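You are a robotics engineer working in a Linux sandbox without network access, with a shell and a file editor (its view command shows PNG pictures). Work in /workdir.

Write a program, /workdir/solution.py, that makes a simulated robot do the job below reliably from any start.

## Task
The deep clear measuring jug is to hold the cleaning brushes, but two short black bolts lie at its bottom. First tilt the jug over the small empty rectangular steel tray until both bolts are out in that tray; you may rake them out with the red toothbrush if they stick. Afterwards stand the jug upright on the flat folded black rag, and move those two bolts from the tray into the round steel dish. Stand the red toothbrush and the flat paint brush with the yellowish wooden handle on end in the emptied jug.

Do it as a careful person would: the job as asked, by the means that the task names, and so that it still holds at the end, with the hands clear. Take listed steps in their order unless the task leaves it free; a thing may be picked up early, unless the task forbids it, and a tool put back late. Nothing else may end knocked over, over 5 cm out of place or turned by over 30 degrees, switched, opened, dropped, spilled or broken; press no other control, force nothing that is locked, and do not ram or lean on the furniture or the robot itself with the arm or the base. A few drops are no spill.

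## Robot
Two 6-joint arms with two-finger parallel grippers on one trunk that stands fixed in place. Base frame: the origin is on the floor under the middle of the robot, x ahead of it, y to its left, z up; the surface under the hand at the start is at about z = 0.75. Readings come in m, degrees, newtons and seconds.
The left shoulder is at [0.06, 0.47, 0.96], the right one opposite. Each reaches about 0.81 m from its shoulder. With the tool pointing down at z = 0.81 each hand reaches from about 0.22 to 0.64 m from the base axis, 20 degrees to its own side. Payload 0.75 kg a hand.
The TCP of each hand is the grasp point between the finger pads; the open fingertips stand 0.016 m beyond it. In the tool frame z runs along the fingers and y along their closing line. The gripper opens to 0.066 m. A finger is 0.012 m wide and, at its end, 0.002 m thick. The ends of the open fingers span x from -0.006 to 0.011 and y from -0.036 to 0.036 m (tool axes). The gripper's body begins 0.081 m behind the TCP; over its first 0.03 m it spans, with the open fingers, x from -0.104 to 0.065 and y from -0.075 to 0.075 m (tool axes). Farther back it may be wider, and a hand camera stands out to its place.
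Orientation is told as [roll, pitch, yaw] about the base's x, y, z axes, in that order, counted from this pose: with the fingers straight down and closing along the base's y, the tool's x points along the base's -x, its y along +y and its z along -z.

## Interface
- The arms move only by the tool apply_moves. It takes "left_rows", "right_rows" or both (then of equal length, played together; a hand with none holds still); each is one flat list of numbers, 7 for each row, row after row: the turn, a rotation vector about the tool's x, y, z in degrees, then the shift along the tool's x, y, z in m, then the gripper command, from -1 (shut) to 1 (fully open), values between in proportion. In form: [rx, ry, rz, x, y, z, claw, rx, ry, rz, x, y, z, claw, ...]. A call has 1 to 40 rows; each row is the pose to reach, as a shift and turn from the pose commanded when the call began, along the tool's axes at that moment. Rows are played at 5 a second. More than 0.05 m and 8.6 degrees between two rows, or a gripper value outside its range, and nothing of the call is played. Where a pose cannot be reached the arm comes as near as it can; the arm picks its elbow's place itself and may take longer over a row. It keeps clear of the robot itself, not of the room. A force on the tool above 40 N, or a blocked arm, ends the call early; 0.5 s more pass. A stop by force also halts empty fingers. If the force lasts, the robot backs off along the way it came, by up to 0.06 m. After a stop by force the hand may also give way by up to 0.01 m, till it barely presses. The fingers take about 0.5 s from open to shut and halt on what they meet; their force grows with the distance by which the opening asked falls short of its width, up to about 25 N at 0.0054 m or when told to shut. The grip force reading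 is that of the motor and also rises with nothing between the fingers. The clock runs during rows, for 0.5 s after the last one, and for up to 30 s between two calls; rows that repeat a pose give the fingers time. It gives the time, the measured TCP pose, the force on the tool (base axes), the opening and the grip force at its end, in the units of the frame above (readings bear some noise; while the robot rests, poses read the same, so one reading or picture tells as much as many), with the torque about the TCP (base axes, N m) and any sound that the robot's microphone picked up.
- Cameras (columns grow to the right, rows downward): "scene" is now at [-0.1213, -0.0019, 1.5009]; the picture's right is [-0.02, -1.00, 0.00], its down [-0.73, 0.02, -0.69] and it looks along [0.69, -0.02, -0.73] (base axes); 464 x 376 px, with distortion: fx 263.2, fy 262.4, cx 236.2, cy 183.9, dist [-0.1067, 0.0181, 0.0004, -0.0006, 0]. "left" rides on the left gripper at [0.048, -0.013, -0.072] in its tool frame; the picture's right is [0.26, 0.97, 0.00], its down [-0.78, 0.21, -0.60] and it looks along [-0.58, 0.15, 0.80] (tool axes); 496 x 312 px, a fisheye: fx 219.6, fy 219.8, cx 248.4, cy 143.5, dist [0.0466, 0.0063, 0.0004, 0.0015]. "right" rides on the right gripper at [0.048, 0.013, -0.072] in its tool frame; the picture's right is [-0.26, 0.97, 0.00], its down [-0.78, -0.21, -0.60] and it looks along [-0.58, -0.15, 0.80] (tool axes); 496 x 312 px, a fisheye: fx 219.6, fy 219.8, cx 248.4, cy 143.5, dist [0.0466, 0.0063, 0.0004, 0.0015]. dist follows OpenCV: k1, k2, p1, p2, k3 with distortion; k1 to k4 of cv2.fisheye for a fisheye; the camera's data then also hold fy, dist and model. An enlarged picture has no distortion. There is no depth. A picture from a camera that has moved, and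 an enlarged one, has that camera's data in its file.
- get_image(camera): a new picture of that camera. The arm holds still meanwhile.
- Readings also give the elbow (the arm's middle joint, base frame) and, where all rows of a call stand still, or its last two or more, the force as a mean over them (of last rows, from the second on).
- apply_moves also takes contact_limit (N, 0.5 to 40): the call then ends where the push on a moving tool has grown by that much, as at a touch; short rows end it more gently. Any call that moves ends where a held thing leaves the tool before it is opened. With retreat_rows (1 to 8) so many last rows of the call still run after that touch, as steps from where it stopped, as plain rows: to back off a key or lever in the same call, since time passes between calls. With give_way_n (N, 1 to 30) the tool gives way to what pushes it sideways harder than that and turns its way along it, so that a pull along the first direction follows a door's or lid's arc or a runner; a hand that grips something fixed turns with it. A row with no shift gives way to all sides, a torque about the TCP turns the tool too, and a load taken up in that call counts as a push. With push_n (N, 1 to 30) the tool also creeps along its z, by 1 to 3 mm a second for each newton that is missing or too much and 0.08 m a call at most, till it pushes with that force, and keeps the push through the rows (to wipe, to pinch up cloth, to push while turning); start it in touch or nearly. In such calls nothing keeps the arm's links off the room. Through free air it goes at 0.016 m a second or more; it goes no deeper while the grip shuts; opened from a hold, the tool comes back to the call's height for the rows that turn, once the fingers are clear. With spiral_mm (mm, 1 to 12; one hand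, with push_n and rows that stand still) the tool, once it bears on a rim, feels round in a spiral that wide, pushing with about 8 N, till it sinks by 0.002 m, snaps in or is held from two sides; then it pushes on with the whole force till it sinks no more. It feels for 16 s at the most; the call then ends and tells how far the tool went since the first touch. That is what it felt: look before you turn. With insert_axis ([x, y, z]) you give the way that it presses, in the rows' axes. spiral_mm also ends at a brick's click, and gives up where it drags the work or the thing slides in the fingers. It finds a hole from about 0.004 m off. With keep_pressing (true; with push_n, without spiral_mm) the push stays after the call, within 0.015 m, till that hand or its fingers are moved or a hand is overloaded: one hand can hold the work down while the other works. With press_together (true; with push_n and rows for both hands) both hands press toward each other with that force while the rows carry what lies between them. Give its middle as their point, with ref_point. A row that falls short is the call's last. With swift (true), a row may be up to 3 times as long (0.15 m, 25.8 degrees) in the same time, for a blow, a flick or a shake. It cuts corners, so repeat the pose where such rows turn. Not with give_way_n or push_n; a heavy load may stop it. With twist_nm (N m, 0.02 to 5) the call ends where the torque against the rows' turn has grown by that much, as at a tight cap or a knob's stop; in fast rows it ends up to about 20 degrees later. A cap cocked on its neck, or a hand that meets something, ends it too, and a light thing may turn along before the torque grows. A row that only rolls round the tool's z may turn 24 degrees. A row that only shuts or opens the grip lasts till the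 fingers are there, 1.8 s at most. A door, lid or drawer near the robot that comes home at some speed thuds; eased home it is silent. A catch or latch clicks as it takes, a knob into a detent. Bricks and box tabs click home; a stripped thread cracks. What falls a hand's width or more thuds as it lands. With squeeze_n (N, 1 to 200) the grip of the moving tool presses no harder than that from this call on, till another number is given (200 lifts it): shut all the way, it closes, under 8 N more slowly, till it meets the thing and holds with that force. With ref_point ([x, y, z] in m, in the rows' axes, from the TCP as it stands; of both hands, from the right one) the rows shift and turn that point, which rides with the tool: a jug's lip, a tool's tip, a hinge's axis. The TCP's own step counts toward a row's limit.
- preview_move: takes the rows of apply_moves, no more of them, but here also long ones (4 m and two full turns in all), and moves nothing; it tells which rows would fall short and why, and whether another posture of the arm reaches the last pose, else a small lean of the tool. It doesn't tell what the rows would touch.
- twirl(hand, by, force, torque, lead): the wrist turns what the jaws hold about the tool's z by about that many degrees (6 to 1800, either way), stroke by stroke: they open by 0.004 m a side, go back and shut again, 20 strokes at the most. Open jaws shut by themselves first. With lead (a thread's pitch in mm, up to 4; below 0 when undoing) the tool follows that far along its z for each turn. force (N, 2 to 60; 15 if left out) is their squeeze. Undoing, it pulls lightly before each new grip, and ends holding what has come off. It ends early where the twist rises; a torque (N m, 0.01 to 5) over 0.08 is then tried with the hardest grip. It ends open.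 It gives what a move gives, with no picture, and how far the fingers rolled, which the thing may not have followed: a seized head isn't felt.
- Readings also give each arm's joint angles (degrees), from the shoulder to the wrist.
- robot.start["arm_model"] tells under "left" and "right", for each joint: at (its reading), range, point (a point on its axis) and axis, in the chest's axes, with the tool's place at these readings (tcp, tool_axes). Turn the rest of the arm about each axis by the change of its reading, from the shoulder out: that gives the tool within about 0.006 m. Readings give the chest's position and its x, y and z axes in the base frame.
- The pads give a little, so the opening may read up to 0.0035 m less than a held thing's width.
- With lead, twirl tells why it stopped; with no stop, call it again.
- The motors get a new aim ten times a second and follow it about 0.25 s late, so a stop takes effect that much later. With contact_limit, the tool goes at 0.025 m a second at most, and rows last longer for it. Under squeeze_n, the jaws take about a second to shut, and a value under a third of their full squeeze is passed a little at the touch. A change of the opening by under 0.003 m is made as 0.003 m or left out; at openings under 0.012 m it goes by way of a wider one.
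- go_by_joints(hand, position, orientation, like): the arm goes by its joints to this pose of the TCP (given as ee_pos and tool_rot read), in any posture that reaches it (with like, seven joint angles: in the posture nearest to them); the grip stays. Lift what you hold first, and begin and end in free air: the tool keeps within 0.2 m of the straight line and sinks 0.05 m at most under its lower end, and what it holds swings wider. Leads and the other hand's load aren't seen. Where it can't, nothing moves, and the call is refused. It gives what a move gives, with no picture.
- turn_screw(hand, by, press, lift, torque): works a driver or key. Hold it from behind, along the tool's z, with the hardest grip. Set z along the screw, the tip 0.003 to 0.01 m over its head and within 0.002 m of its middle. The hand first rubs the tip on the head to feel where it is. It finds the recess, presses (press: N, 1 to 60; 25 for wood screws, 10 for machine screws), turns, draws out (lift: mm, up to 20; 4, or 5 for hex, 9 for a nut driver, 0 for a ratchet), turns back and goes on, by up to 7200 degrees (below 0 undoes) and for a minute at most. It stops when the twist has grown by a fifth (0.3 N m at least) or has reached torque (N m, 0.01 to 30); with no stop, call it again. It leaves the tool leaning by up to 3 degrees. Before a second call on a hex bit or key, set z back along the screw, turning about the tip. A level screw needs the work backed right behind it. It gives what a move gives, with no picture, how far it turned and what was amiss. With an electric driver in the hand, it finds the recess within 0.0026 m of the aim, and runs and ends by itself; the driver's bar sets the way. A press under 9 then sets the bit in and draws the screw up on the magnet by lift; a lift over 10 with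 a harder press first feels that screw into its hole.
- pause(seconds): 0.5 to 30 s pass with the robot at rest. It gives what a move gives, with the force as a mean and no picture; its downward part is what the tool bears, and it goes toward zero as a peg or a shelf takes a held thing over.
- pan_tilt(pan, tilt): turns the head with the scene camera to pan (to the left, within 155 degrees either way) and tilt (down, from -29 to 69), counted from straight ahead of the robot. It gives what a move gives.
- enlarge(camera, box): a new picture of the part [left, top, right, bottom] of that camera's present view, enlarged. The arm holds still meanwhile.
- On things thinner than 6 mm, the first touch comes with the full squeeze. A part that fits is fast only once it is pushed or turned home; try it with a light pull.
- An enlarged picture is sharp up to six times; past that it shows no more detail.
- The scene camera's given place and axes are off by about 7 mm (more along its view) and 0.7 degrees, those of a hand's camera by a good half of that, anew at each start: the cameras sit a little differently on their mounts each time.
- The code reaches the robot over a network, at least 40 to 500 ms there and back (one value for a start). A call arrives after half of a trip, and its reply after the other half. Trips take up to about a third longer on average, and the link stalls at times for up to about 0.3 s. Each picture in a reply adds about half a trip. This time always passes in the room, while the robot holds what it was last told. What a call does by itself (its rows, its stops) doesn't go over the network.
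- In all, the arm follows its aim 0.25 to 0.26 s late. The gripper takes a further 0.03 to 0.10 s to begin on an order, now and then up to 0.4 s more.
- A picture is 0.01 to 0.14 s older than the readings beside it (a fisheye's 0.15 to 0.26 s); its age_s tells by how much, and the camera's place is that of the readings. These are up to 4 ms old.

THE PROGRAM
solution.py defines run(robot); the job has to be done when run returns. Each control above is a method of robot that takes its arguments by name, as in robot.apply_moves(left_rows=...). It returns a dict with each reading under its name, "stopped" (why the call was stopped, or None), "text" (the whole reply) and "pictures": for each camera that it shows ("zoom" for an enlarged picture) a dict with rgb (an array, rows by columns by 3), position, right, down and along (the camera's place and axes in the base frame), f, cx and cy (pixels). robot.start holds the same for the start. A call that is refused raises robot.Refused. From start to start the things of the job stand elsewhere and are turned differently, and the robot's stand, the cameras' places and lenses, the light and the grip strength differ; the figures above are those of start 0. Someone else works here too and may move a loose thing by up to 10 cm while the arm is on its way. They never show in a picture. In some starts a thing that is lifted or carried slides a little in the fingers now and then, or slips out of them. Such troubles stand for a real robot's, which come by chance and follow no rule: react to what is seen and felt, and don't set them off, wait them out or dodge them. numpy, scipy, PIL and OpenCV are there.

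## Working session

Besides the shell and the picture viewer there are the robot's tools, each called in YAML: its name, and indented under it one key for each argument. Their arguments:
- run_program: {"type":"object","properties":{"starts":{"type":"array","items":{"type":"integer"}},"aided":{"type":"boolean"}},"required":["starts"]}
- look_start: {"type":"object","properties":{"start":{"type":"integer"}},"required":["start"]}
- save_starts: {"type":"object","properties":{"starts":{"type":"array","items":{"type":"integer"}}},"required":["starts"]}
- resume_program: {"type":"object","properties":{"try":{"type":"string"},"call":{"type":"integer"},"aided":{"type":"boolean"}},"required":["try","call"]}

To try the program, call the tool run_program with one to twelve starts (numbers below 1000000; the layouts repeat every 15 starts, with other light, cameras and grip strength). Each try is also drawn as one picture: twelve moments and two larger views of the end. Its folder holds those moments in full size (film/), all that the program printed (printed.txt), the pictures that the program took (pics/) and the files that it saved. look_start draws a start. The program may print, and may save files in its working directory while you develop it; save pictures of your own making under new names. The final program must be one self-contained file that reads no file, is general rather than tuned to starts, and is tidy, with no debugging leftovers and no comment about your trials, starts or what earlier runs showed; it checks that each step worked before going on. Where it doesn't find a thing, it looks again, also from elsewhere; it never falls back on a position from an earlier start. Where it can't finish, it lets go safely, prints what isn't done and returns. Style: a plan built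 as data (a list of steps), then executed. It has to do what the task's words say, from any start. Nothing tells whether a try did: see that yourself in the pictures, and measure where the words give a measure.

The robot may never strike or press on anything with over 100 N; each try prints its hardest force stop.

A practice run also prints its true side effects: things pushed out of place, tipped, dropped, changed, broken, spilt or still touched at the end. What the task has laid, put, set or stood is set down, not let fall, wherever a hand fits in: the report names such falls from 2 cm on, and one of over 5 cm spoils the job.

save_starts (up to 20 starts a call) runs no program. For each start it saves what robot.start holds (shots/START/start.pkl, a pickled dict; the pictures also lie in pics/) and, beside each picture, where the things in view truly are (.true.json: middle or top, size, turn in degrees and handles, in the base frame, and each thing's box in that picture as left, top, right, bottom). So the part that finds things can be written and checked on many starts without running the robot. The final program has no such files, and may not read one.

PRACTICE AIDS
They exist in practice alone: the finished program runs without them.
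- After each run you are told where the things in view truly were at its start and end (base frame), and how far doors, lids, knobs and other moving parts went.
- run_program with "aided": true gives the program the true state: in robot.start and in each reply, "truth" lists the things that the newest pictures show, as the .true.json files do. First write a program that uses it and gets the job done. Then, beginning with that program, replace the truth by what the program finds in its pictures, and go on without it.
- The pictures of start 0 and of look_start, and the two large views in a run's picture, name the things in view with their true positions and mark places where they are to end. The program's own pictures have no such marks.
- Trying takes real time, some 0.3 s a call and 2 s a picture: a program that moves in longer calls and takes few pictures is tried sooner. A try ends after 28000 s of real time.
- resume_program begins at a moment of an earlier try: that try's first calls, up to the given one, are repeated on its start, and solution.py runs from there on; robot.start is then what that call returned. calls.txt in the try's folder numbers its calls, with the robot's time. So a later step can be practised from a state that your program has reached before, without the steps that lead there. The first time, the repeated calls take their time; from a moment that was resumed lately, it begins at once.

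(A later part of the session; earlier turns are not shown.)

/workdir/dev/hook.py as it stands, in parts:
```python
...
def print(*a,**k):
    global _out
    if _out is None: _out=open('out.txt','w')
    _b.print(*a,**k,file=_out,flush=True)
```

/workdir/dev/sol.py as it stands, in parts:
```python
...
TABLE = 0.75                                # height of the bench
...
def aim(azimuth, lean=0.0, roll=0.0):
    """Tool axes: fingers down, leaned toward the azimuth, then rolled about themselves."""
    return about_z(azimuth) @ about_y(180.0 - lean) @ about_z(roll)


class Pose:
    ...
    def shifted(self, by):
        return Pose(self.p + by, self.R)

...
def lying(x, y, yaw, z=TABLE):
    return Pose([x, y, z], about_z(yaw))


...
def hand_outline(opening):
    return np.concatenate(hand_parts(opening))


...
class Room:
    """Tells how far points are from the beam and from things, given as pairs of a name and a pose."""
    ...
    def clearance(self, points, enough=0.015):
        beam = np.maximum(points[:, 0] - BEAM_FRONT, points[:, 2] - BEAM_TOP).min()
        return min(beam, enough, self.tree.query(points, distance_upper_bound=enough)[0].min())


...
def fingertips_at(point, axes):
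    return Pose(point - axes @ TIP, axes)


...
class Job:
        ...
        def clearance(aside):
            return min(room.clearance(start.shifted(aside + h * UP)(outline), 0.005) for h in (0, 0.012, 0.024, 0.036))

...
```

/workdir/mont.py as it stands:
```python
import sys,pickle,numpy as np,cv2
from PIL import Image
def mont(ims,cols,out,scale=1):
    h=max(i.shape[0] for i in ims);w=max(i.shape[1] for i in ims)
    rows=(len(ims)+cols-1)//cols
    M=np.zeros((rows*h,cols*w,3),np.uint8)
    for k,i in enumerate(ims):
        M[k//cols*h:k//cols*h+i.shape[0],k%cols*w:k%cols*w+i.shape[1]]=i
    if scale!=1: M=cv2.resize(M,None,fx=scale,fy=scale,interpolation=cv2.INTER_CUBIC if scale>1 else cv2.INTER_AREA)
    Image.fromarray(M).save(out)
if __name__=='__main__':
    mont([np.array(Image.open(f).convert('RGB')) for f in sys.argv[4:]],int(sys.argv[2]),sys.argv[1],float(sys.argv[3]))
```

```bash
cd /workdir && cat src/40_calibration.py; cat dev/hook.py dev/ed.py dev/p2.py dev/e9.py
```

```text
# ---------------------------------------------------------------- calibration

Shot = namedtuple("Shot", "arm angles read view")
SCENE_SPREAD = np.array([6, 6, 7, 0.5, 0.5, 0.5])
ARM_SPREAD = np.array([0.5, 0.5, 0.5, 2.5, 2.5, 3.0, 4, 4, 4, 4, 4, 4, 0.3, 0.3, 0.3])
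GRAIN_GRID = Grid(BENCH, 0.0015)


def fingertip_edges(opening):
    """Points on the outline of both fingertips, and the outline's direction, in tool axes."""
    points, directions = [], []
    for side in (-1, 1):
        near, far = np.array([[0.0094, side * opening / 2, 0.016], [-0.0011, side * opening / 2, 0.016]])
        for start, way, shares in ((near, [0.15, side * 0.6, -1], np.linspace(0.003, 0.02, 8)),
                                   (near, far - near, np.linspace(0.2, 0.8, 8)),
                                   (far, [-0.18, 0, -1], np.linspace(0.003, 0.025, 8))):
            points += [start + share * np.array(way) for share in shares]
            directions += [unit(way)] * len(shares)
    return np.array(points), np.array(directions)


def image_normals(view, points, directions):
    pixels = view.project(points)
    along = unit(view.project(points + 1e-4 * directions) - pixels)
    return pixels, np.stack([-along[..., 1], along[..., 0]], -1)


def find_camera_shift(shots, opening):
    """How far the hand camera sits off its given place, in mm, judged by the fingertips in its view."""
    grey = blur(np.percentile([s.view.log_grey for s in shots], 80, axis=0).astype(np.float32), 0.7)
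    view = View(shots[0].view.picture, shots[0].read.inverse() @ shots[0].view.pose)
    points, directions = fingertip_edges(opening)

    def steps(shifts, offsets):
        pixels, normals = image_normals(view, points - 1e-3 * shifts[:, None], directions)
        there = pixels[:, :, None] + offsets[:, None] * normals[:, :, None]
        ahead, behind = (pick_pixels(grey, (there + s * normals[:, :, None]).reshape(len(shifts), -1, 2))
                         for s in (1.0, -1.0))
        return pixels, normals, np.abs(ahead - behind).reshape(there.shape[:3])

    trials = np.array(list(itertools.product(np.arange(-14, 14.1), np.arange(-14, 14.1), np.arange(-15, 16, 1.5))))
    shift = trials[np.minimum(steps(trials, np.zeros(1))[2], 0.4).sum((1, 2)).argmax()]
    offsets = np.arange(-3, 3.01, 0.1)
    for _ in range(2):
        pixels, normals, strength = (a[0] for a in steps(shift[None], offsets))
        edge = pixels + offsets[strength.argmax(1), None] * normals
        shift = least_squares(lambda s: ((view.project(points - 1e-3 * s) - edge) * normals).sum(1),
                              shift, loss="soft_l1", f_scale=0.5).x
    return shift


def bench_grain(view):
    """The fine mottle of the bare bench as seen from above, with strong edges left out."""
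    grid = GRAIN_GRID
    grey, known = view.flatten(view.log_grey, grid, TABLE)
    way = grid.points(TABLE) - view.pose.p
    known &= (way ** 2).sum(2) / (view.pose.p[2] - TABLE) < 0.0045 * view.focal[0]
    known &= grey > np.log(45.0)
    mask = known.astype(np.float32)
    rough = np.abs(blur_within(grey, mask, 1.2) - blur_within(grey, mask, 4)) > 0.06
    edges = cv2.morphologyEx(rough.astype(np.uint8) & known, cv2.MORPH_OPEN, np.ones((2, 2), np.uint8))
    mask *= 1 - cv2.dilate(edges, disc(3))
    grain = blur_within(grey, mask, 1.2) - blur_within(grey, mask, 4)
    return grain / np.sqrt(blur_within(grain * grain, mask, 4) + 0.004 ** 2) * mask, mask


def grain_map(views):
    total, weight = 0.0, 1e-6
    for view in views:
        grain, mask = bench_grain(view)
        total, weight = total + grain * mask, weight + mask
    return (total / weight).astype(np.float32)


def match_grain(bench, view, reach):
    """Pairs of a ray of the view, in camera axes, and the point of the bench map that it shows."""
    half = 14
    grain, mask = bench_grain(view)
    cover = cv2.blur(mask, (2 * half + 1, 2 * half + 1))
    edge, pairs = half + reach, []
    for i, j in itertools.product(*(range(edge, n - edge, 11) for n in grain.shape)):
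        if cover[i, j] < 0.7:
            continue
        fit = cv2.matchTemplate(bench[i - edge:i + edge + 1, j - edge:j + edge + 1],
                                grain[i - half:i + half + 1, j - half:j + half + 1], cv2.TM_CCOEFF_NORMED)
        _, best, _, (b, a) = cv2.minMaxLoc(fit)
        if best > 0.45 and 0 < a < 2 * reach and 0 < b < 2 * reach:
            da = (fit[a + 1, b] - fit[a - 1, b]) / (4 * best - 2 * (fit[a + 1, b] + fit[a - 1, b]) + 1e-9)
            db = (fit[a, b + 1] - fit[a, b - 1]) / (4 * best - 2 * (fit[a, b + 1] + fit[a, b - 1]) + 1e-9)
            pairs.append([i, j, i + a + da - reach, j + b + db - reach])
    pairs = np.array(pairs).reshape(-1, 4)
    seen, mapped = (np.c_[GRAIN_GRID.place(*pairs[:, k:k + 2].T), np.full(len(pairs), TABLE)] for k in (0, 2))
    return (seen - view.pose.p) @ view.pose.R, mapped


def adjusted(pose, change):
    """A pose shifted by three mm values and turned by three degree values."""
    return Pose(pose.p + change[:3] * 1e-3, turn(change[3:6]) @ pose.R)


def agreeing_pairs(pose, rays, mapped):
    """Keeps the largest set of pairs that one small correction of the camera pose explains."""
    def misses(change):
        camera = adjusted(pose, change)
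        return (meet_level(camera.p, rays @ camera.R.T) - mapped)[:, :2] * 1e3

    if len(rays) < 15:
        return rays[:0], mapped[:0]
    spread = np.array([15, 15, 15, 3, 3, 4.0])
    first = misses(np.zeros(6))
    slope = np.stack([(misses(0.01 * axis) - first) / 0.01 for axis in np.eye(6)], -1)
    chance, guesses = np.random.default_rng(0), []
    for _ in range(600):
        three = chance.choice(len(rays), 3, replace=False)
        guesses.append(np.linalg.lstsq(np.r_[slope[three].reshape(6, 6), np.diag(1 / spread)],
                                       np.r_[-first[three].ravel(), np.zeros(6)], rcond=None)[0])
    change = max(guesses, key=lambda g: np.exp(-((first + slope @ g) ** 2).sum(1) / 10).sum())
    for limit in (6.0, 3.5, 2.5):
        good = np.linalg.norm(misses(change), axis=1) < limit
        change = least_squares(lambda c: np.r_[misses(c)[good].ravel(), c / spread], change).x
    good &= good.sum() >= 15
    return rays[good], mapped[good]


def calibrate(scene_views, shots, camera_shifts):
    """Errors of the head camera and of each arm that make all pictures of the bench agree.

    Returns them with the number of pairs in each shot that they explain.
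    """
    bench, eye = grain_map(scene_views), scene_views[0].pose
    blocks = {name: slice(6 + 15 * k, 21 + 15 * k) for k, name in enumerate(HANDS)}
    spread, expected = np.r_[SCENE_SPREAD, ARM_SPREAD, ARM_SPREAD], np.zeros(36)
    for name, shift in camera_shifts.items():
        expected[blocks[name]][9:12], spread[blocks[name]][9:12] = shift, 0.7

    def camera(shot, x):
        return shot.arm.camera_pose(shot.angles, shot.read, shot.view.pose, x[blocks[shot.arm.name]])

    def on_map(shot, x):
        return eye @ adjusted(eye, x[:6]).inverse() @ camera(shot, x)

    def misses(shot, rays, mapped, x):
        hand, head = camera(shot, x), adjusted(eye, x[:6])
        there = meet_level(head.p, (mapped - eye.p) @ eye.R @ head.R.T)
        return (meet_level(hand.p, rays @ hand.R.T) - there)[:, :2] * 1e3

    def cost(x, pairs, softness):
        parts = [(x - expected) / spread]
        for shot, (rays, mapped) in zip(shots, pairs):
            miss = misses(shot, rays, mapped, x)
            damped = miss / np.sqrt(1 + (miss ** 2).sum(1, keepdims=True) / softness ** 2)
            parts.append(damped.ravel() * 4 / math.sqrt(len(rays) + 30))
        return np.concatenate(parts)

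    x = expected.copy()
    for reach in (40, 10, 6):
        views = [View(shot.view.picture, on_map(shot, x)) for shot in shots]
        pairs = [agreeing_pairs(view.pose, *match_grain(bench, view, reach)) for view in views]
        for softness in (30.0, 6.0, 2.0) if reach > 10 else (2.0,):
            x = least_squares(cost, x, args=(pairs, softness), x_scale=spread, ftol=1e-5).x
    support = [int((np.linalg.norm(misses(shot, *pair, x), axis=1) < 3.0).sum()) for shot, pair in zip(shots, pairs)]
    return x[:6], {name: x[block] for name, block in blocks.items()}, support




# ---- development only
import pickle as _pk, time as _time
_LOG=[]
np.set_printoptions(suppress=True,linewidth=200,precision=3)
_call=Rig.call
def _logged(self,control,**a):
    r=_call(self,control,**a); _logged.n+=1
    if control in('apply_moves','go_by_joints'):
        for h in HANDS:
            if h+'_rows' in a or a.get('hand')==h:
                arm=self.arms[h]; P=arm.pose
                print(f"  #{_logged.n} t={r['clock']} {h[0]} n={len(a.get(h+'_rows',[]))//7} p={P.p.round(4)} z={P.R[:,2].round(2)} q={arm.angles.round()} w={r[h+'_gripper_width']} gf={r[h+'_finger_force']} F={r[h+'_ft_force']}",
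                      *[l for l in r['text'].split('\n') if not l.startswith(('left_','right_','chest','head','clock','left joints','right joints'))])
    if r.get('pictures'):
        cam=a['camera']; pic=next(iter(r['pictures'].values())); e=self.eye(cam)
        _LOG.append(dict(n=_logged.n,cam=cam,pic=pic,eye=(e.p,e.R),truth=r.get('truth'),tag=_logged.tag,
                         read={k:v for k,v in self.reading.items() if k not in('pictures','truth','text')},
                         errors={h:x.errors.copy() for h,x in self.arms.items()},head=self.head_error.copy()))
    return r
_logged.n=0; _logged.tag=''
Rig.call=_logged
_calibrate=calibrate
def calibrate(views,shots,shifts):
    t=_time.process_time(); out=_calibrate(views,shots,shifts)
    print('shifts',shifts,'\nhead',out[0].round(2),'\nright',out[1]['right'].round(2),'\nleft',out[1]['left'].round(2),'\nsupport',out[2],'cpu',round(_time.process_time()-t,1))
    return out
def _save(): _pk.dump(_LOG,open('log.pkl','wb'))
import builtins as _b
_out=None
def print(*a,**k):
    global _out
    if _out is None: _out=open('out.txt','w')
    _b.print(*a,**k,file=_out,flush=True)
def sub(f,a,b,n=1):
    f='/workdir/'+f; s=open(f).read(); assert s.count(a)==n,(f,a,s.count(a)); open(f,'w').write(s.replace(a,b))
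def between(f,a,b,new):
    f='/workdir/'+f; s=open(f).read(); i=s.index(a); j=s.index(b,i+1) if b else len(s); open(f,'w').write(s[:i]+new+s[j:])
from data import *
import time,json
arms=list(fake_arms().values())
NAMES={'jug':'measuring jug','tray':'small steel tray','dish':'steel parts dish','rag':'folded dark rag','toothbrush':'old toothbrush','paint brush':'parts brush'}
def layout(s):
    T=json.load(open(glob.glob(f'/workdir/shots/{s}/**/*scene*.true.json',recursive=True)[0]))
    if isinstance(T,dict): T=T.get('things',T)
    th={}
    for n in NAMES:
        t=true(T,NAMES[n])[0]; c=np.array(t['centre']); y=t['yaw']
        if n=='jug': c=c-0.015*heading(y); y+=180
        if n=='tray': y+=90
        th[n]=lying(c[0],c[1],y)
    return th
def desc(h):
    z=h.grasp.pose.R[:,2]; return f"{h.arm.name[0]} z={z.round(2)} p={(h.grasp.pose.p*1e3).round()} up={h.grasp.pose.R[2,0]>0:d}"
def plan(th,name,ways,home):
    t0=time.time(); room=Room([(n,p) for n,p in th.items() if n!=name]); out=''
    for _ in range(2):
        starts=rated_holds(arms,name,from_above([(th[name],0)]),room,shape=bare); h=best_hold(starts,ways,room,2.2)
        if h: break
        d=best_detour(starts,rated_holds(arms,name,ways,room,1.0),spare_ways(name,home,room),room)
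        if not d: break
        th[name]=d[1][-1]; out+=f'DETOUR {desc(d[0])} -> {th[name].p[:2]} {th[name].yaw:.0f} | '
    if not h: print(f'   {name[:5]} NONE {out} {time.time()-t0:.0f}s',[(round(m,1),desc(h)) for m,h in starts[:1]]); return None
    w,f=best_way([h],ways,room); m=[m for m,x in starts if x is h][0]; T=w@h.grasp.pose
    print(f"   {name[:5]} {out}{desc(h)} pick {m:.1f} fin {f:.1f} free {freedom(h.arm,T,carried(h),room,0):.1f} toolz {T[-1].R[:,2].round(1)} z {w[-1].p[2]:.3f} {time.time()-t0:.0f}s")
    return w[-1]
if __name__=='__main__':
  for s in map(int,sys.argv[1:]):
    th=layout(s); print(s); home=th['jug'].p
    plan(th,'jug',pouring_ways(th['tray'],125),home)
    th['jug']=plan(th,'jug',rag_ways(th['rag']),home)
    th['bolt']=th['tray']@lying(0.03,0.02,40*s,0.002); th['bolt']=plan(th,'bolt',basin_ways(th['dish']),home) or th['bolt']
    for b in BRUSHES: th[b]=plan(th,b,jug_ways(th['jug'],b),home) or th[b]


def run(robot):
    job=Job(robot); rig=job.rig; arm=rig.arms['right']
    try:
        m=mosaic(rig.calibrate())
        J=search([m],'jug',Grid((0.38,0.5,-0.15,0.15),0.0015))[0][0]
        T=search([m],'tray',Grid((0.35,0.55,-0.45,-0.1),0.003))[0][0]
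        def tj(): return [t for t in _LOG[-1]['truth'] if t['name']=='measuring jug'][0]
        rig.look('scene',surroundings(J(SOLIDS['jug']),0.02)); off=np.array(tj()['centre'])-J([-0.015,0,0.072])
        def true_jug():
            t=tj(); c=t['centre']-off-0.015*heading(t['yaw']); return lying(c[0],c[1],t['yaw']+180)
        def B(lean,roll,z,over):
            axes=aim(-90,lean,roll); return fingertips_at(np.array([-0.0955,0,z])+over*axes[:,2],axes)
        for name,G,pour in (('B70',B(70,0,0.105,0.012),1),('B50',B(50,180,0.105,0.014),1),('B60',B(60,0,0.09,0.018),0)):
            _logged.tag=name; J=true_jug(); g=J@G; pre=g.shifted(-0.045*g.R[:,2])
            print('RESULT',name,'slack',arm.slack(stacked([pre,g])),'clear',Room([('jug',J)]).clearance(g(hand_outline(0.032))))
            arm.set_opening(0.032); arm.travel(pre); arm.settle(pre,0.003)
            rig.look('scene',surroundings(J(SOLIDS['jug']),0.02)); rig.look('right')
            arm.settle(g)
            G1=J.inverse()@arm.pose
            arm.set_opening(0); w0=arm.opening
            def note(what,hand=False):
                P=arm.pose@G1.inverse()
                if hand: rig.look('right')
                rig.look('scene',surroundings(P(SOLIDS['jug']),0.01)); t=tj()
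                d=t['centre']-off-P([-0.015,0,0.072])
                print('RESULT',name,what,'w',w0,arm.opening,'gf',rig.reading['right_finger_force'],'tilt',t['tilt'],round(P.tilt),'dyaw',round(wrap(t['yaw']+180-P.yaw)),'off',(d@P.R*1e3).round())
                return d
            arm.follow([g.raised(0.07)],0.015); d=note('lift',1)
            if pour:
                job.hold=Hold(arm,'jug',Grasp(G1,0.032,0)); job.things={'tray':T}
                way,merit=best_way([job.hold],pouring_ways(T,130),job.room('jug'))
                if way is None: print('RESULT no way')
                else:
                    poses=way@G1; print('RESULT pour az',round(way[0].yaw),round(merit,2)); job.carry(poses[0])
                    arm.follow(list(poses[:8]),0.025,6); arm.follow(list(poses[8:]),0.012,2); note('poured',1)
                    arm.follow(list(poses[::-1].raised(0.02)),0.025,7); note('back')
                    job.carry(g.raised(0.05))
            else:
                for sq in (12,7,4):
                    arm.play([arm.told]*6,squeeze_n=sq); d=note(sq)
                arm.play([arm.told]*4,squeeze_n=200)
            arm.settle(g.raised(0.012),0.003); arm.settle(g,tries=2); arm.set_opening(0.032); arm.nudge(pre,0.02)
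            rig.look('scene',surroundings(J(SOLIDS['jug']),0.02))
        rig.park('right'); _logged.tag='end'; rig.look('scene',surroundings(T(SOLIDS['tray']),0.02))
    except Trouble as e: print('RESULT TROUBLE',e)
    finally:
        _save(); _b.print(*[l[7:] for l in open('out.txt').read().split('\n') if l.startswith('RESULT')],rig.reading['clock'],sep='\n')
```

```bash
cd /workdir && cat dev/data.py dev/show.py dev/over.py dev/tr.py; ls runs; ls runs/* | head -40; cat shots/0/*.true.json | head -c 3500; ls shots/0
```

```text
import sys,pickle,glob; sys.path.insert(0,'/workdir'); sys.path.insert(0,'/workdir/dev')
from sol import *
from mont import mont
np.set_printoptions(suppress=True,linewidth=200,precision=3)
SURV=['runs/007_start0']+[f'runs/008_start{s}' for s in (2,3,5,6,7,8,10,11,13)]
def log(run): return pickle.load(open(f'/workdir/{run}/log.pkl','rb'))
def survey(run):
    L=log(run); given=View(L[0]['pic']).pose
    head=next((e['head'] for e in L if np.any(e['head'])),np.zeros(6))
    eye=adjusted(given,head)
    return [View(e['pic'],eye) for e in L[1:7]], L[0]['truth']
def view_of(e): return View(e['pic'],Pose(*e['eye']))
def up(im): return np.ascontiguousarray(im[::-1,::-1])
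def rect(view,pose,ra,rb,res,grid=0.01,gain=1,A=(1,0,0),B=(0,1,0),lab=2):
    a=np.arange(ra[0],ra[1],res); b=np.arange(rb[1],rb[0],-res)
    P=pose(a[None,:,None]*np.array(A)+b[:,None,None]*np.array(B))
    im=pick_pixels(view.rgb,view.project(P),cv2.INTER_CUBIC)
    if gain!=1:
        m=np.median(im[im.sum(2)>0]); im=np.clip((im.astype(float)-m)*gain+128,0,255).astype(np.uint8)
    im=np.ascontiguousarray(im)
    if grid:
        for x in np.arange(np.ceil(ra[0]/grid),ra[1]/grid):
            px=int(round((x*grid-ra[0])/res))
            if x%lab==0: cv2.putText(im,str(int(round(x*grid*1000))),(px-8,10),0,0.35,(255,255,0))
            for y in np.arange(np.ceil(rb[0]/grid),rb[1]/grid):
                py=int(round((rb[1]-y*grid)/res)); cv2.circle(im,(px,py),1,(0,255,0) if x and y else (255,0,0),-1)
                if y%lab==0: cv2.putText(im,str(int(round(y*grid*1000))),(0,py+4),0,0.35,(255,255,0))
    return im
def true(T,name):
    return [t for t in T if t['name']==name]
def draw(v,pts,scale=2,c=(255,0,0),im=None,r=1):
    if im is None: im=cv2.resize(v.rgb,None,fx=scale,fy=scale,interpolation=cv2.INTER_CUBIC)
    for u in v.project(pts):
        if np.abs(u).max()<5000: cv2.circle(im,tuple(np.round((u+0.5)*scale-0.5).astype(int)),r,c,-1)
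    return im
def boost(v,g=2.5):
    v2=View(dict(v.picture),v.pose); m=np.median(v.rgb); v2.rgb=np.clip((v.rgb.astype(float)-m)*g+128,0,255).astype(np.uint8); return v2
def fake_arms():
    class R: reading=pickle.load(open('/workdir/shots/0/start.pkl','rb'))
    return {h:Arm(R,h) for h in HANDS}
def view_of(e):
    v=View(e['pic'],Pose(*e['eye']))
    if 'free' in e: v.free=np.unpackbits(e['free'])[:v.free.size].reshape(v.free.shape).copy()
    return v
def find_run(p): return sorted(glob.glob(f'/workdir/runs/{p}*'),key=len)[0][9:]
NAMES={'jug':'measuring jug','tray':'small steel tray','dish':'steel parts dish','rag':'folded dark rag','toothbrush':'old toothbrush','paint brush':'parts brush','bolt':'short bolt'}
def true_pose(t,n):
    c=np.array(t['centre']); y=t['yaw']
    if n=='jug': c=c-0.015*heading(y); y+=180
    if n=='tray': y+=90
    return lying(c[0],c[1],y)
import os
def offset(run):
    """calibrated minus true, as a function of place"""
    f=f'/workdir/{run}/off.pkl'
    if not os.path.exists(f):
        v,T=survey(run); m=mosaic(v); A=[];B=[]
        for n in('tray','dish','rag'):
            t=true_pose(true(T,NAMES[n])[0],n); p,s=search([m],n,Grid.around(t.p,0.025,KINDS[n].step),count=1)[0]; A.append(t.p[:2]); B.append(p.p[:2])
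        pickle.dump((np.array(A),np.array(B)),open(f,'wb'))
    A,B=pickle.load(open(f,'rb')); return np.r_[(B-A).mean(0),0]
_S=pickle.load(open('/workdir/shots/0/start.pkl','rb'))
def add_free(e):
    if 'free' in e: return
    class F(Rig):
        def __init__(s):
            s.reading=dict(_S); s.reading.update(e['read']); s.arms={h:Arm(s,h) for h in HANDS}
            for h in HANDS: s.arms[h].errors=e['errors'][h]
        def picture(s,*a): return e['pic']
        def eye(s,*a): return Pose(*e['eye'])
    e['free']=np.packbits(F().look(e['cam']).free)
# show.py run cols scale [tag-regex] [cam]
from data import *
import re
run=find_run(sys.argv[1]); L=log(run); ims=[]
pat=sys.argv[4] if len(sys.argv)>4 else '.'; cam=sys.argv[5] if len(sys.argv)>5 else None
for e in L:
    if re.search(pat,f"{e['tag']}#{e['n']}#") and e['tag'] and (cam is None or e['cam'] in cam):
        im=e['pic']['rgb'].copy(); cv2.putText(im,f"{e['n']} {e['tag']}",(3,14),0,0.55,(255,255,0),1); ims.append(im)
print(len(ims)); mont(ims,int(sys.argv[2]),'/workdir/v/a.png',float(sys.argv[3]))
# over.py run cols scale n1 n2 ... : pictures with believed poses drawn in
from data import *
run=find_run(sys.argv[1]); L=log(run); ims=[]; ns=list(map(int,sys.argv[4:]))
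for e in L:
    if e['n'] in ns:
        v=view_of(e); im=v.rgb.copy()
        cs=cv2.findContours(v.free,cv2.RETR_LIST,cv2.CHAIN_APPROX_SIMPLE)[0]; cv2.drawContours(im,cs,-1,(0,0,255),1)
        if e.get('hold'):
            _,name,gp,gR,ap,aR=e['hold']; P=Pose(ap,aR)@Pose(gp,gR).inverse(); draw(v,P(KINDS[name].probes.points[::2,0]),1,(0,255,0),im,1)
        cv2.putText(im,f"{e['n']} {e['tag']}",(3,14),0,0.55,(255,255,0),1); ims.append(im)
        print(e['n'],[(t['name'][:7],t['centre'],t.get('yaw'),t.get('tilt')) for t in e['truth'] or [] if t['name'] in('measuring jug',)])
mont(ims,int(sys.argv[2]),'/workdir/v/a.png',float(sys.argv[3]))
from data import *
run=find_run(sys.argv[1]); L=log(run); last={}
for e in L:
    for t in e['truth'] or []:
        if any(k in t['name'] for k in sys.argv[2:]) and 'bolt' not in t['name']:
            cur=(t['centre'],t.get('yaw'),t.get('tilt'))
            if t['name'] not in last or np.abs(np.subtract(cur[0],last[t['name']][0])).max()>0.003: print(e['n'],e['read']['clock'],e['tag'],t['name'][:9],*cur); last[t['name']]=cur
002_start0
003_start6
004_start0
005_start0
006_start0
006_start1
006_start4
007_start0
008_start10
008_start11
008_start13
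008_start2
008_start3
008_start5
008_start6
008_start7
008_start8
009_start0
010_start15
011_start15
012_start0
013_start0
013_start1
013_start15
013_start2
014_start0
014_start1
014_start15
014_start2
runs/002_start0:
calls.txt
film
film.png
pics
printed.txt
solution.py

runs/003_start6:
pics

runs/004_start0:
calls.txt
film
film.png
log.pkl
pics
printed.txt
solution.py

runs/005_start0:
calls.txt
film
film.png
log.pkl
pics
printed.txt
solution.py

runs/006_start0:
calls.txt
film
film.png
log.pkl
obs.pkl
pics
printed.txt
reg.pkl
solution.py

pics
start.pklcat: 'shots/0/*.true.json': No such file or directory
```

View /workdir/start0/pics/000_scene.png

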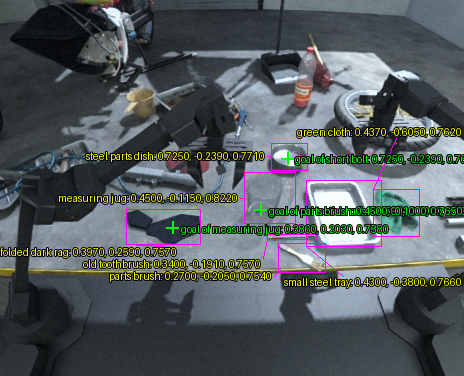

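```bash
cd /workdir/dev && cat > c1.py <<'E'
from data import *
R=Room([('jug',lying(0.5,0,0))])
for roll in (0,180):
  for lean in (45,55,65,70,75,80,90):
    out=[]
    for z in (0.085,0.095,0.105):
      for op in (0.028,0.032):
        axes=aim(-90,lean,roll); g=lying(0.5,0,0)@fingertips_at(np.array([-0.0955,0,z])+0.011*axes[:,2],axes)
        out.append((round(1e3*min(R.clearance(g.shifted(-s*g.R[:,2])(hand_outline(op))) for s in (0,0.01,0.02)),1),round(1e3*(g(hand_outline(op))[:,2].min()-TABLE))))
    print(roll,lean,out)
E
python3 c1.py; grep -h RESULT ../runs/014_start*/out.txt | cut -c1-150 | head -70
```

```text
0 45 [(np.float64(0.3), 75), (np.float64(0.3), 75), (np.float64(0.3), 85), (np.float64(0.8), 85), (np.float64(0.8), 95), (np.float64(0.9), 95)]
0 55 [(np.float64(1.0), 76), (np.float64(0.7), 76), (np.float64(1.2), 86), (np.float64(1.0), 86), (np.float64(0.4), 96), (np.float64(0.4), 96)]
0 65 [(np.float64(3.7), 61), (np.float64(2.3), 61), (np.float64(3.2), 71), (np.float64(1.9), 71), (np.float64(1.1), 81), (np.float64(1.1), 81)]
0 70 [(np.float64(5.7), 53), (np.float64(4.1), 53), (np.float64(5.2), 63), (np.float64(3.6), 63), (np.float64(2.4), 73), (np.float64(2.4), 73)]
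0 75 [(np.float64(7.7), 45), (np.float64(6.1), 45), (np.float64(7.1), 55), (np.float64(5.4), 55), (np.float64(4.5), 65), (np.float64(4.5), 65)]
0 80 [(np.float64(8.5), 37), (np.float64(7.6), 37), (np.float64(8.5), 47), (np.float64(7.0), 47), (np.float64(6.5), 57), (np.float64(6.4), 57)]
0 90 [(np.float64(8.5), 24), (np.float64(9.8), 24), (np.float64(8.5), 34), (np.float64(9.3), 34), (np.float64(8.6), 44), (np.float64(8.6), 44)]
180 45 [(np.float64(0.6), 69), (np.float64(0.7), 69), (np.float64(0.9), 79), (np.float64(0.2), 79), (np.float64(0.8), 89), (np.float64(0.9), 89)]
180 55 [(np.float64(1.6), 43), (np.float64(1.6), 43), (np.float64(3.0), 53), (np.float64(1.1), 53), (np.float64(2.3), 63), (np.float64(0.5), 63)]
180 65 [(np.float64(7.0), 18), (np.float64(5.3), 18), (np.float64(6.3), 28), (np.float64(4.6), 28), (np.float64(5.8), 38), (np.float64(4.1), 38)]
180 70 [(np.float64(8.5), 6), (np.float64(6.9), 6), (np.float64(7.8), 16), (np.float64(6.2), 16), (np.float64(7.3), 26), (np.float64(5.6), 26)]
180 75 [(np.float64(8.5), -5), (np.float64(7.9), -5), (np.float64(8.5), 5), (np.float64(7.2), 5), (np.float64(8.5), 15), (np.float64(6.8), 15)]
180 80 [(np.float64(8.5), -16), (np.float64(8.9), -16), (np.float64(8.5), -6), (np.float64(8.4), -6), (np.float64(8.5), 4), (np.float64(7.8), 4)]
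180 90 [(np.float64(8.6), -34), (np.float64(10.4), -34), (np.float64(8.5), -24), (np.float64(9.7), -24), (np.float64(8.5), -14), (np.float64(9.1), -14)]
RESULT B70 slack 21.70093985940349 clear 0.0023192632122086693
RESULT B70 lift w 0.009 0.009 gf 24.8 tilt 4 2 dyaw 1 off [ 1.  2. -1.]
RESULT pour az 40 1.47
RESULT B70 poured w 0.009 0.009 gf 24.7 tilt 130 129 dyaw -2 off [-2.  1. -2.]
RESULT B70 back w 0.009 0.0084 gf 25.2 tilt 4 0 dyaw -1 off [-0.  2. -0.]
RESULT B50 slack 15.60501559377564 clear 0.0012188410897810951
RESULT B50 lift w 0.0095 0.0092 gf 25.1 tilt 5 2 dyaw 2 off [ 1. -0. -4.]
RESULT pour az 180 1.71
RESULT B50 poured w 0.0095 0.0095 gf 25.1 tilt 133 130 dyaw 3 off [-2. -9. -6.]
RESULT B50 back w 0.0095 0.0095 gf 25.0 tilt 5 0 dyaw -1 off [-0. -9. -3.]
RESULT B60 slack 25.96515482393057 clear 0.0005873675214475015
RESULT B60 lift w 0.0084 0.0084 gf 25.5 tilt 6 2 dyaw 0 off [-1. -1. -3.]
RESULT B60 12 w 0.0084 0.0087 gf 14.1 tilt 9 2 dyaw -2 off [-1. -3. -9.]
RESULT B60 7 w 0.0084 0.009 gf 8.0 tilt 9 2 dyaw -2 off [-2. -3. -9.]
RESULT B60 4 w 0.0084 0.0092 gf 5.6 tilt 10 2 dyaw -1 off [ -2.  -2. -10.]
RESULT B70 slack 30.76307138052912 clear 0.0023192632122086693
RESULT B70 lift w 0.0 0.0 gf 25.7 tilt 0 2 dyaw 5 off [  8.  -8. -61.]
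RESULT pour az 60 1.57
RESULT B70 poured w 0.0 0.0 gf 25.7 tilt 0 130 dyaw -143 off [-120.  133.  269.]
RESULT B70 back w 0.0 0.0 gf 25.5 tilt 0 1 dyaw 36 off [ 364.  132. -100.]
RESULT B50 slack 23.89101726005169 clear 0.0012188410897811084
RESULT B50 lift w 0.0 0.0 gf 23.8 tilt 0 2 dyaw 7 off [ 12. -16. -58.]
RESULT pour az 180 1.53
RESULT B50 poured w 0.0 0.0 gf 23.4 tilt 0 130 dyaw 102 off [  59. -292.   61.]
RESULT B50 back w 0.0 0.0 gf 24.1 tilt 0 1 dyaw -77 off [  88. -292.  -92.]
RESULT B60 slack 21.66004521053368 clear 0.0005873675214474884
RESULT B60 lift w 0.0 0.0 gf 25.4 tilt 0 2 dyaw 6 off [ 17. -20. -57.]
RESULT B60 12 w 0.0 0.0 gf 25.7 tilt 0 2 dyaw 6 off [ 16. -19. -58.]
RESULT B60 7 w 0.0 0.0 gf 26.3 tilt 0 2 dyaw 6 off [ 16. -19. -59.]
RESULT B60 4 w 0.0 0.0 gf 26.1 tilt 0 1 dyaw 6 off [ 15. -19. -61.]
RESULT B70 slack 21.316823677396826 clear 0.0023192632122086693
RESULT B70 lift w 0.0088 0.0088 gf 28.1 tilt 3 2 dyaw 2 off [ 2.  3. -1.]
RESULT pour az 40 1.49
RESULT B70 poured w 0.0088 0.0084 gf 28.4 tilt 130 129 dyaw -2 off [-1.  3.  0.]
RESULT B70 back w 0.0088 0.0088 gf 28.2 tilt 1 0 dyaw 2 off [ 4.  2. -1.]
RESULT B50 slack 14.491842341965963 clear 0.0012188410897811311
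RESULT B50 lift w 0.0095 0.0091 gf 28.3 tilt 5 2 dyaw 2 off [-2. -1. -4.]
RESULT pour az 180 1.71
RESULT B50 poured w 0.0095 0.0091 gf 28.6 tilt 133 130 dyaw -2 off [-0. -1. -6.]
RESULT B50 back w 0.0095 0.0095 gf 28.0 tilt 3 0 dyaw 2 off [-4. -1. -3.]
RESULT B60 slack 24.022387111199798 clear 0.0005873675214475021
RESULT B60 lift w 0.0073 0.0066 gf 28.1 tilt 9 3 dyaw 0 off [-1.  0. -4.]
RESULT B60 12 w 0.0073 0.007 gf 12.4 tilt 9 3 dyaw 0 off [-1.  1. -5.]
RESULT B60 7 w 0.0073 0.007 gf 8.2 tilt 9 3 dyaw 0 off [-2.  1. -5.]
RESULT B60 4 w 0.0073 0.0077 gf 4.5 tilt 11 3 dyaw 1 off [-2.  3. -8.]
RESULT B70 slack 20.24255017627604 clear 0.0023192632122086693
RESULT B70 lift w 0.0085 0.0084 gf 32.8 tilt 4 2 dyaw 1 off [-1.  1. -3.]
RESULT pour az 40 1.52
RESULT B70 poured w 0.0085 0.006 gf 33.1 tilt 131 130 dyaw -1 off [-1. 11.  3.]
RESULT B70 back w 0.0085 0.006 gf 33.5 tilt 9 0 dyaw 1 off [ 2. 10.  2.]
RESULT B50 slack 21.264319477522868 clear 0.001218841089781112
RESULT B50 lift w 0.0 0.0 gf 25.5 tilt 86 3 dyaw 73 off [ -77. -111.  -85.]
RESULT pour az 180 1.63
RESULT B50 poured w 0.0 0.0 gf 25.4 tilt 86 131 dyaw 163 off [ 128. -175.   14.]
RESULT B50 back w 0.0 0.0 gf 25.8 tilt 86 0 dyaw -17 off [   8. -178. -111.]
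RESULT B60 slack 22.29504266354511 clear 0.0005873675214475514
RESULT B60 lift w 0.0 0.0 gf 25.9 tilt 86 3 dyaw 0 off [ -8.  -4. -80.]
RESULT B60 12 w 0.0 0.0 gf 25.5 tilt 86 3 dyaw 0 off [ -7.  -4. -81.]
RESULT B60 7 w 0.0 0.0 gf 25.8 tilt 86 3 dyaw 0 off [ -7.  -4. -82.]
RESULT B60 4 w 0.0 0.0 gf 26.0 tilt 86 2 dyaw 0 off [ -6.  -3. -83.]
```

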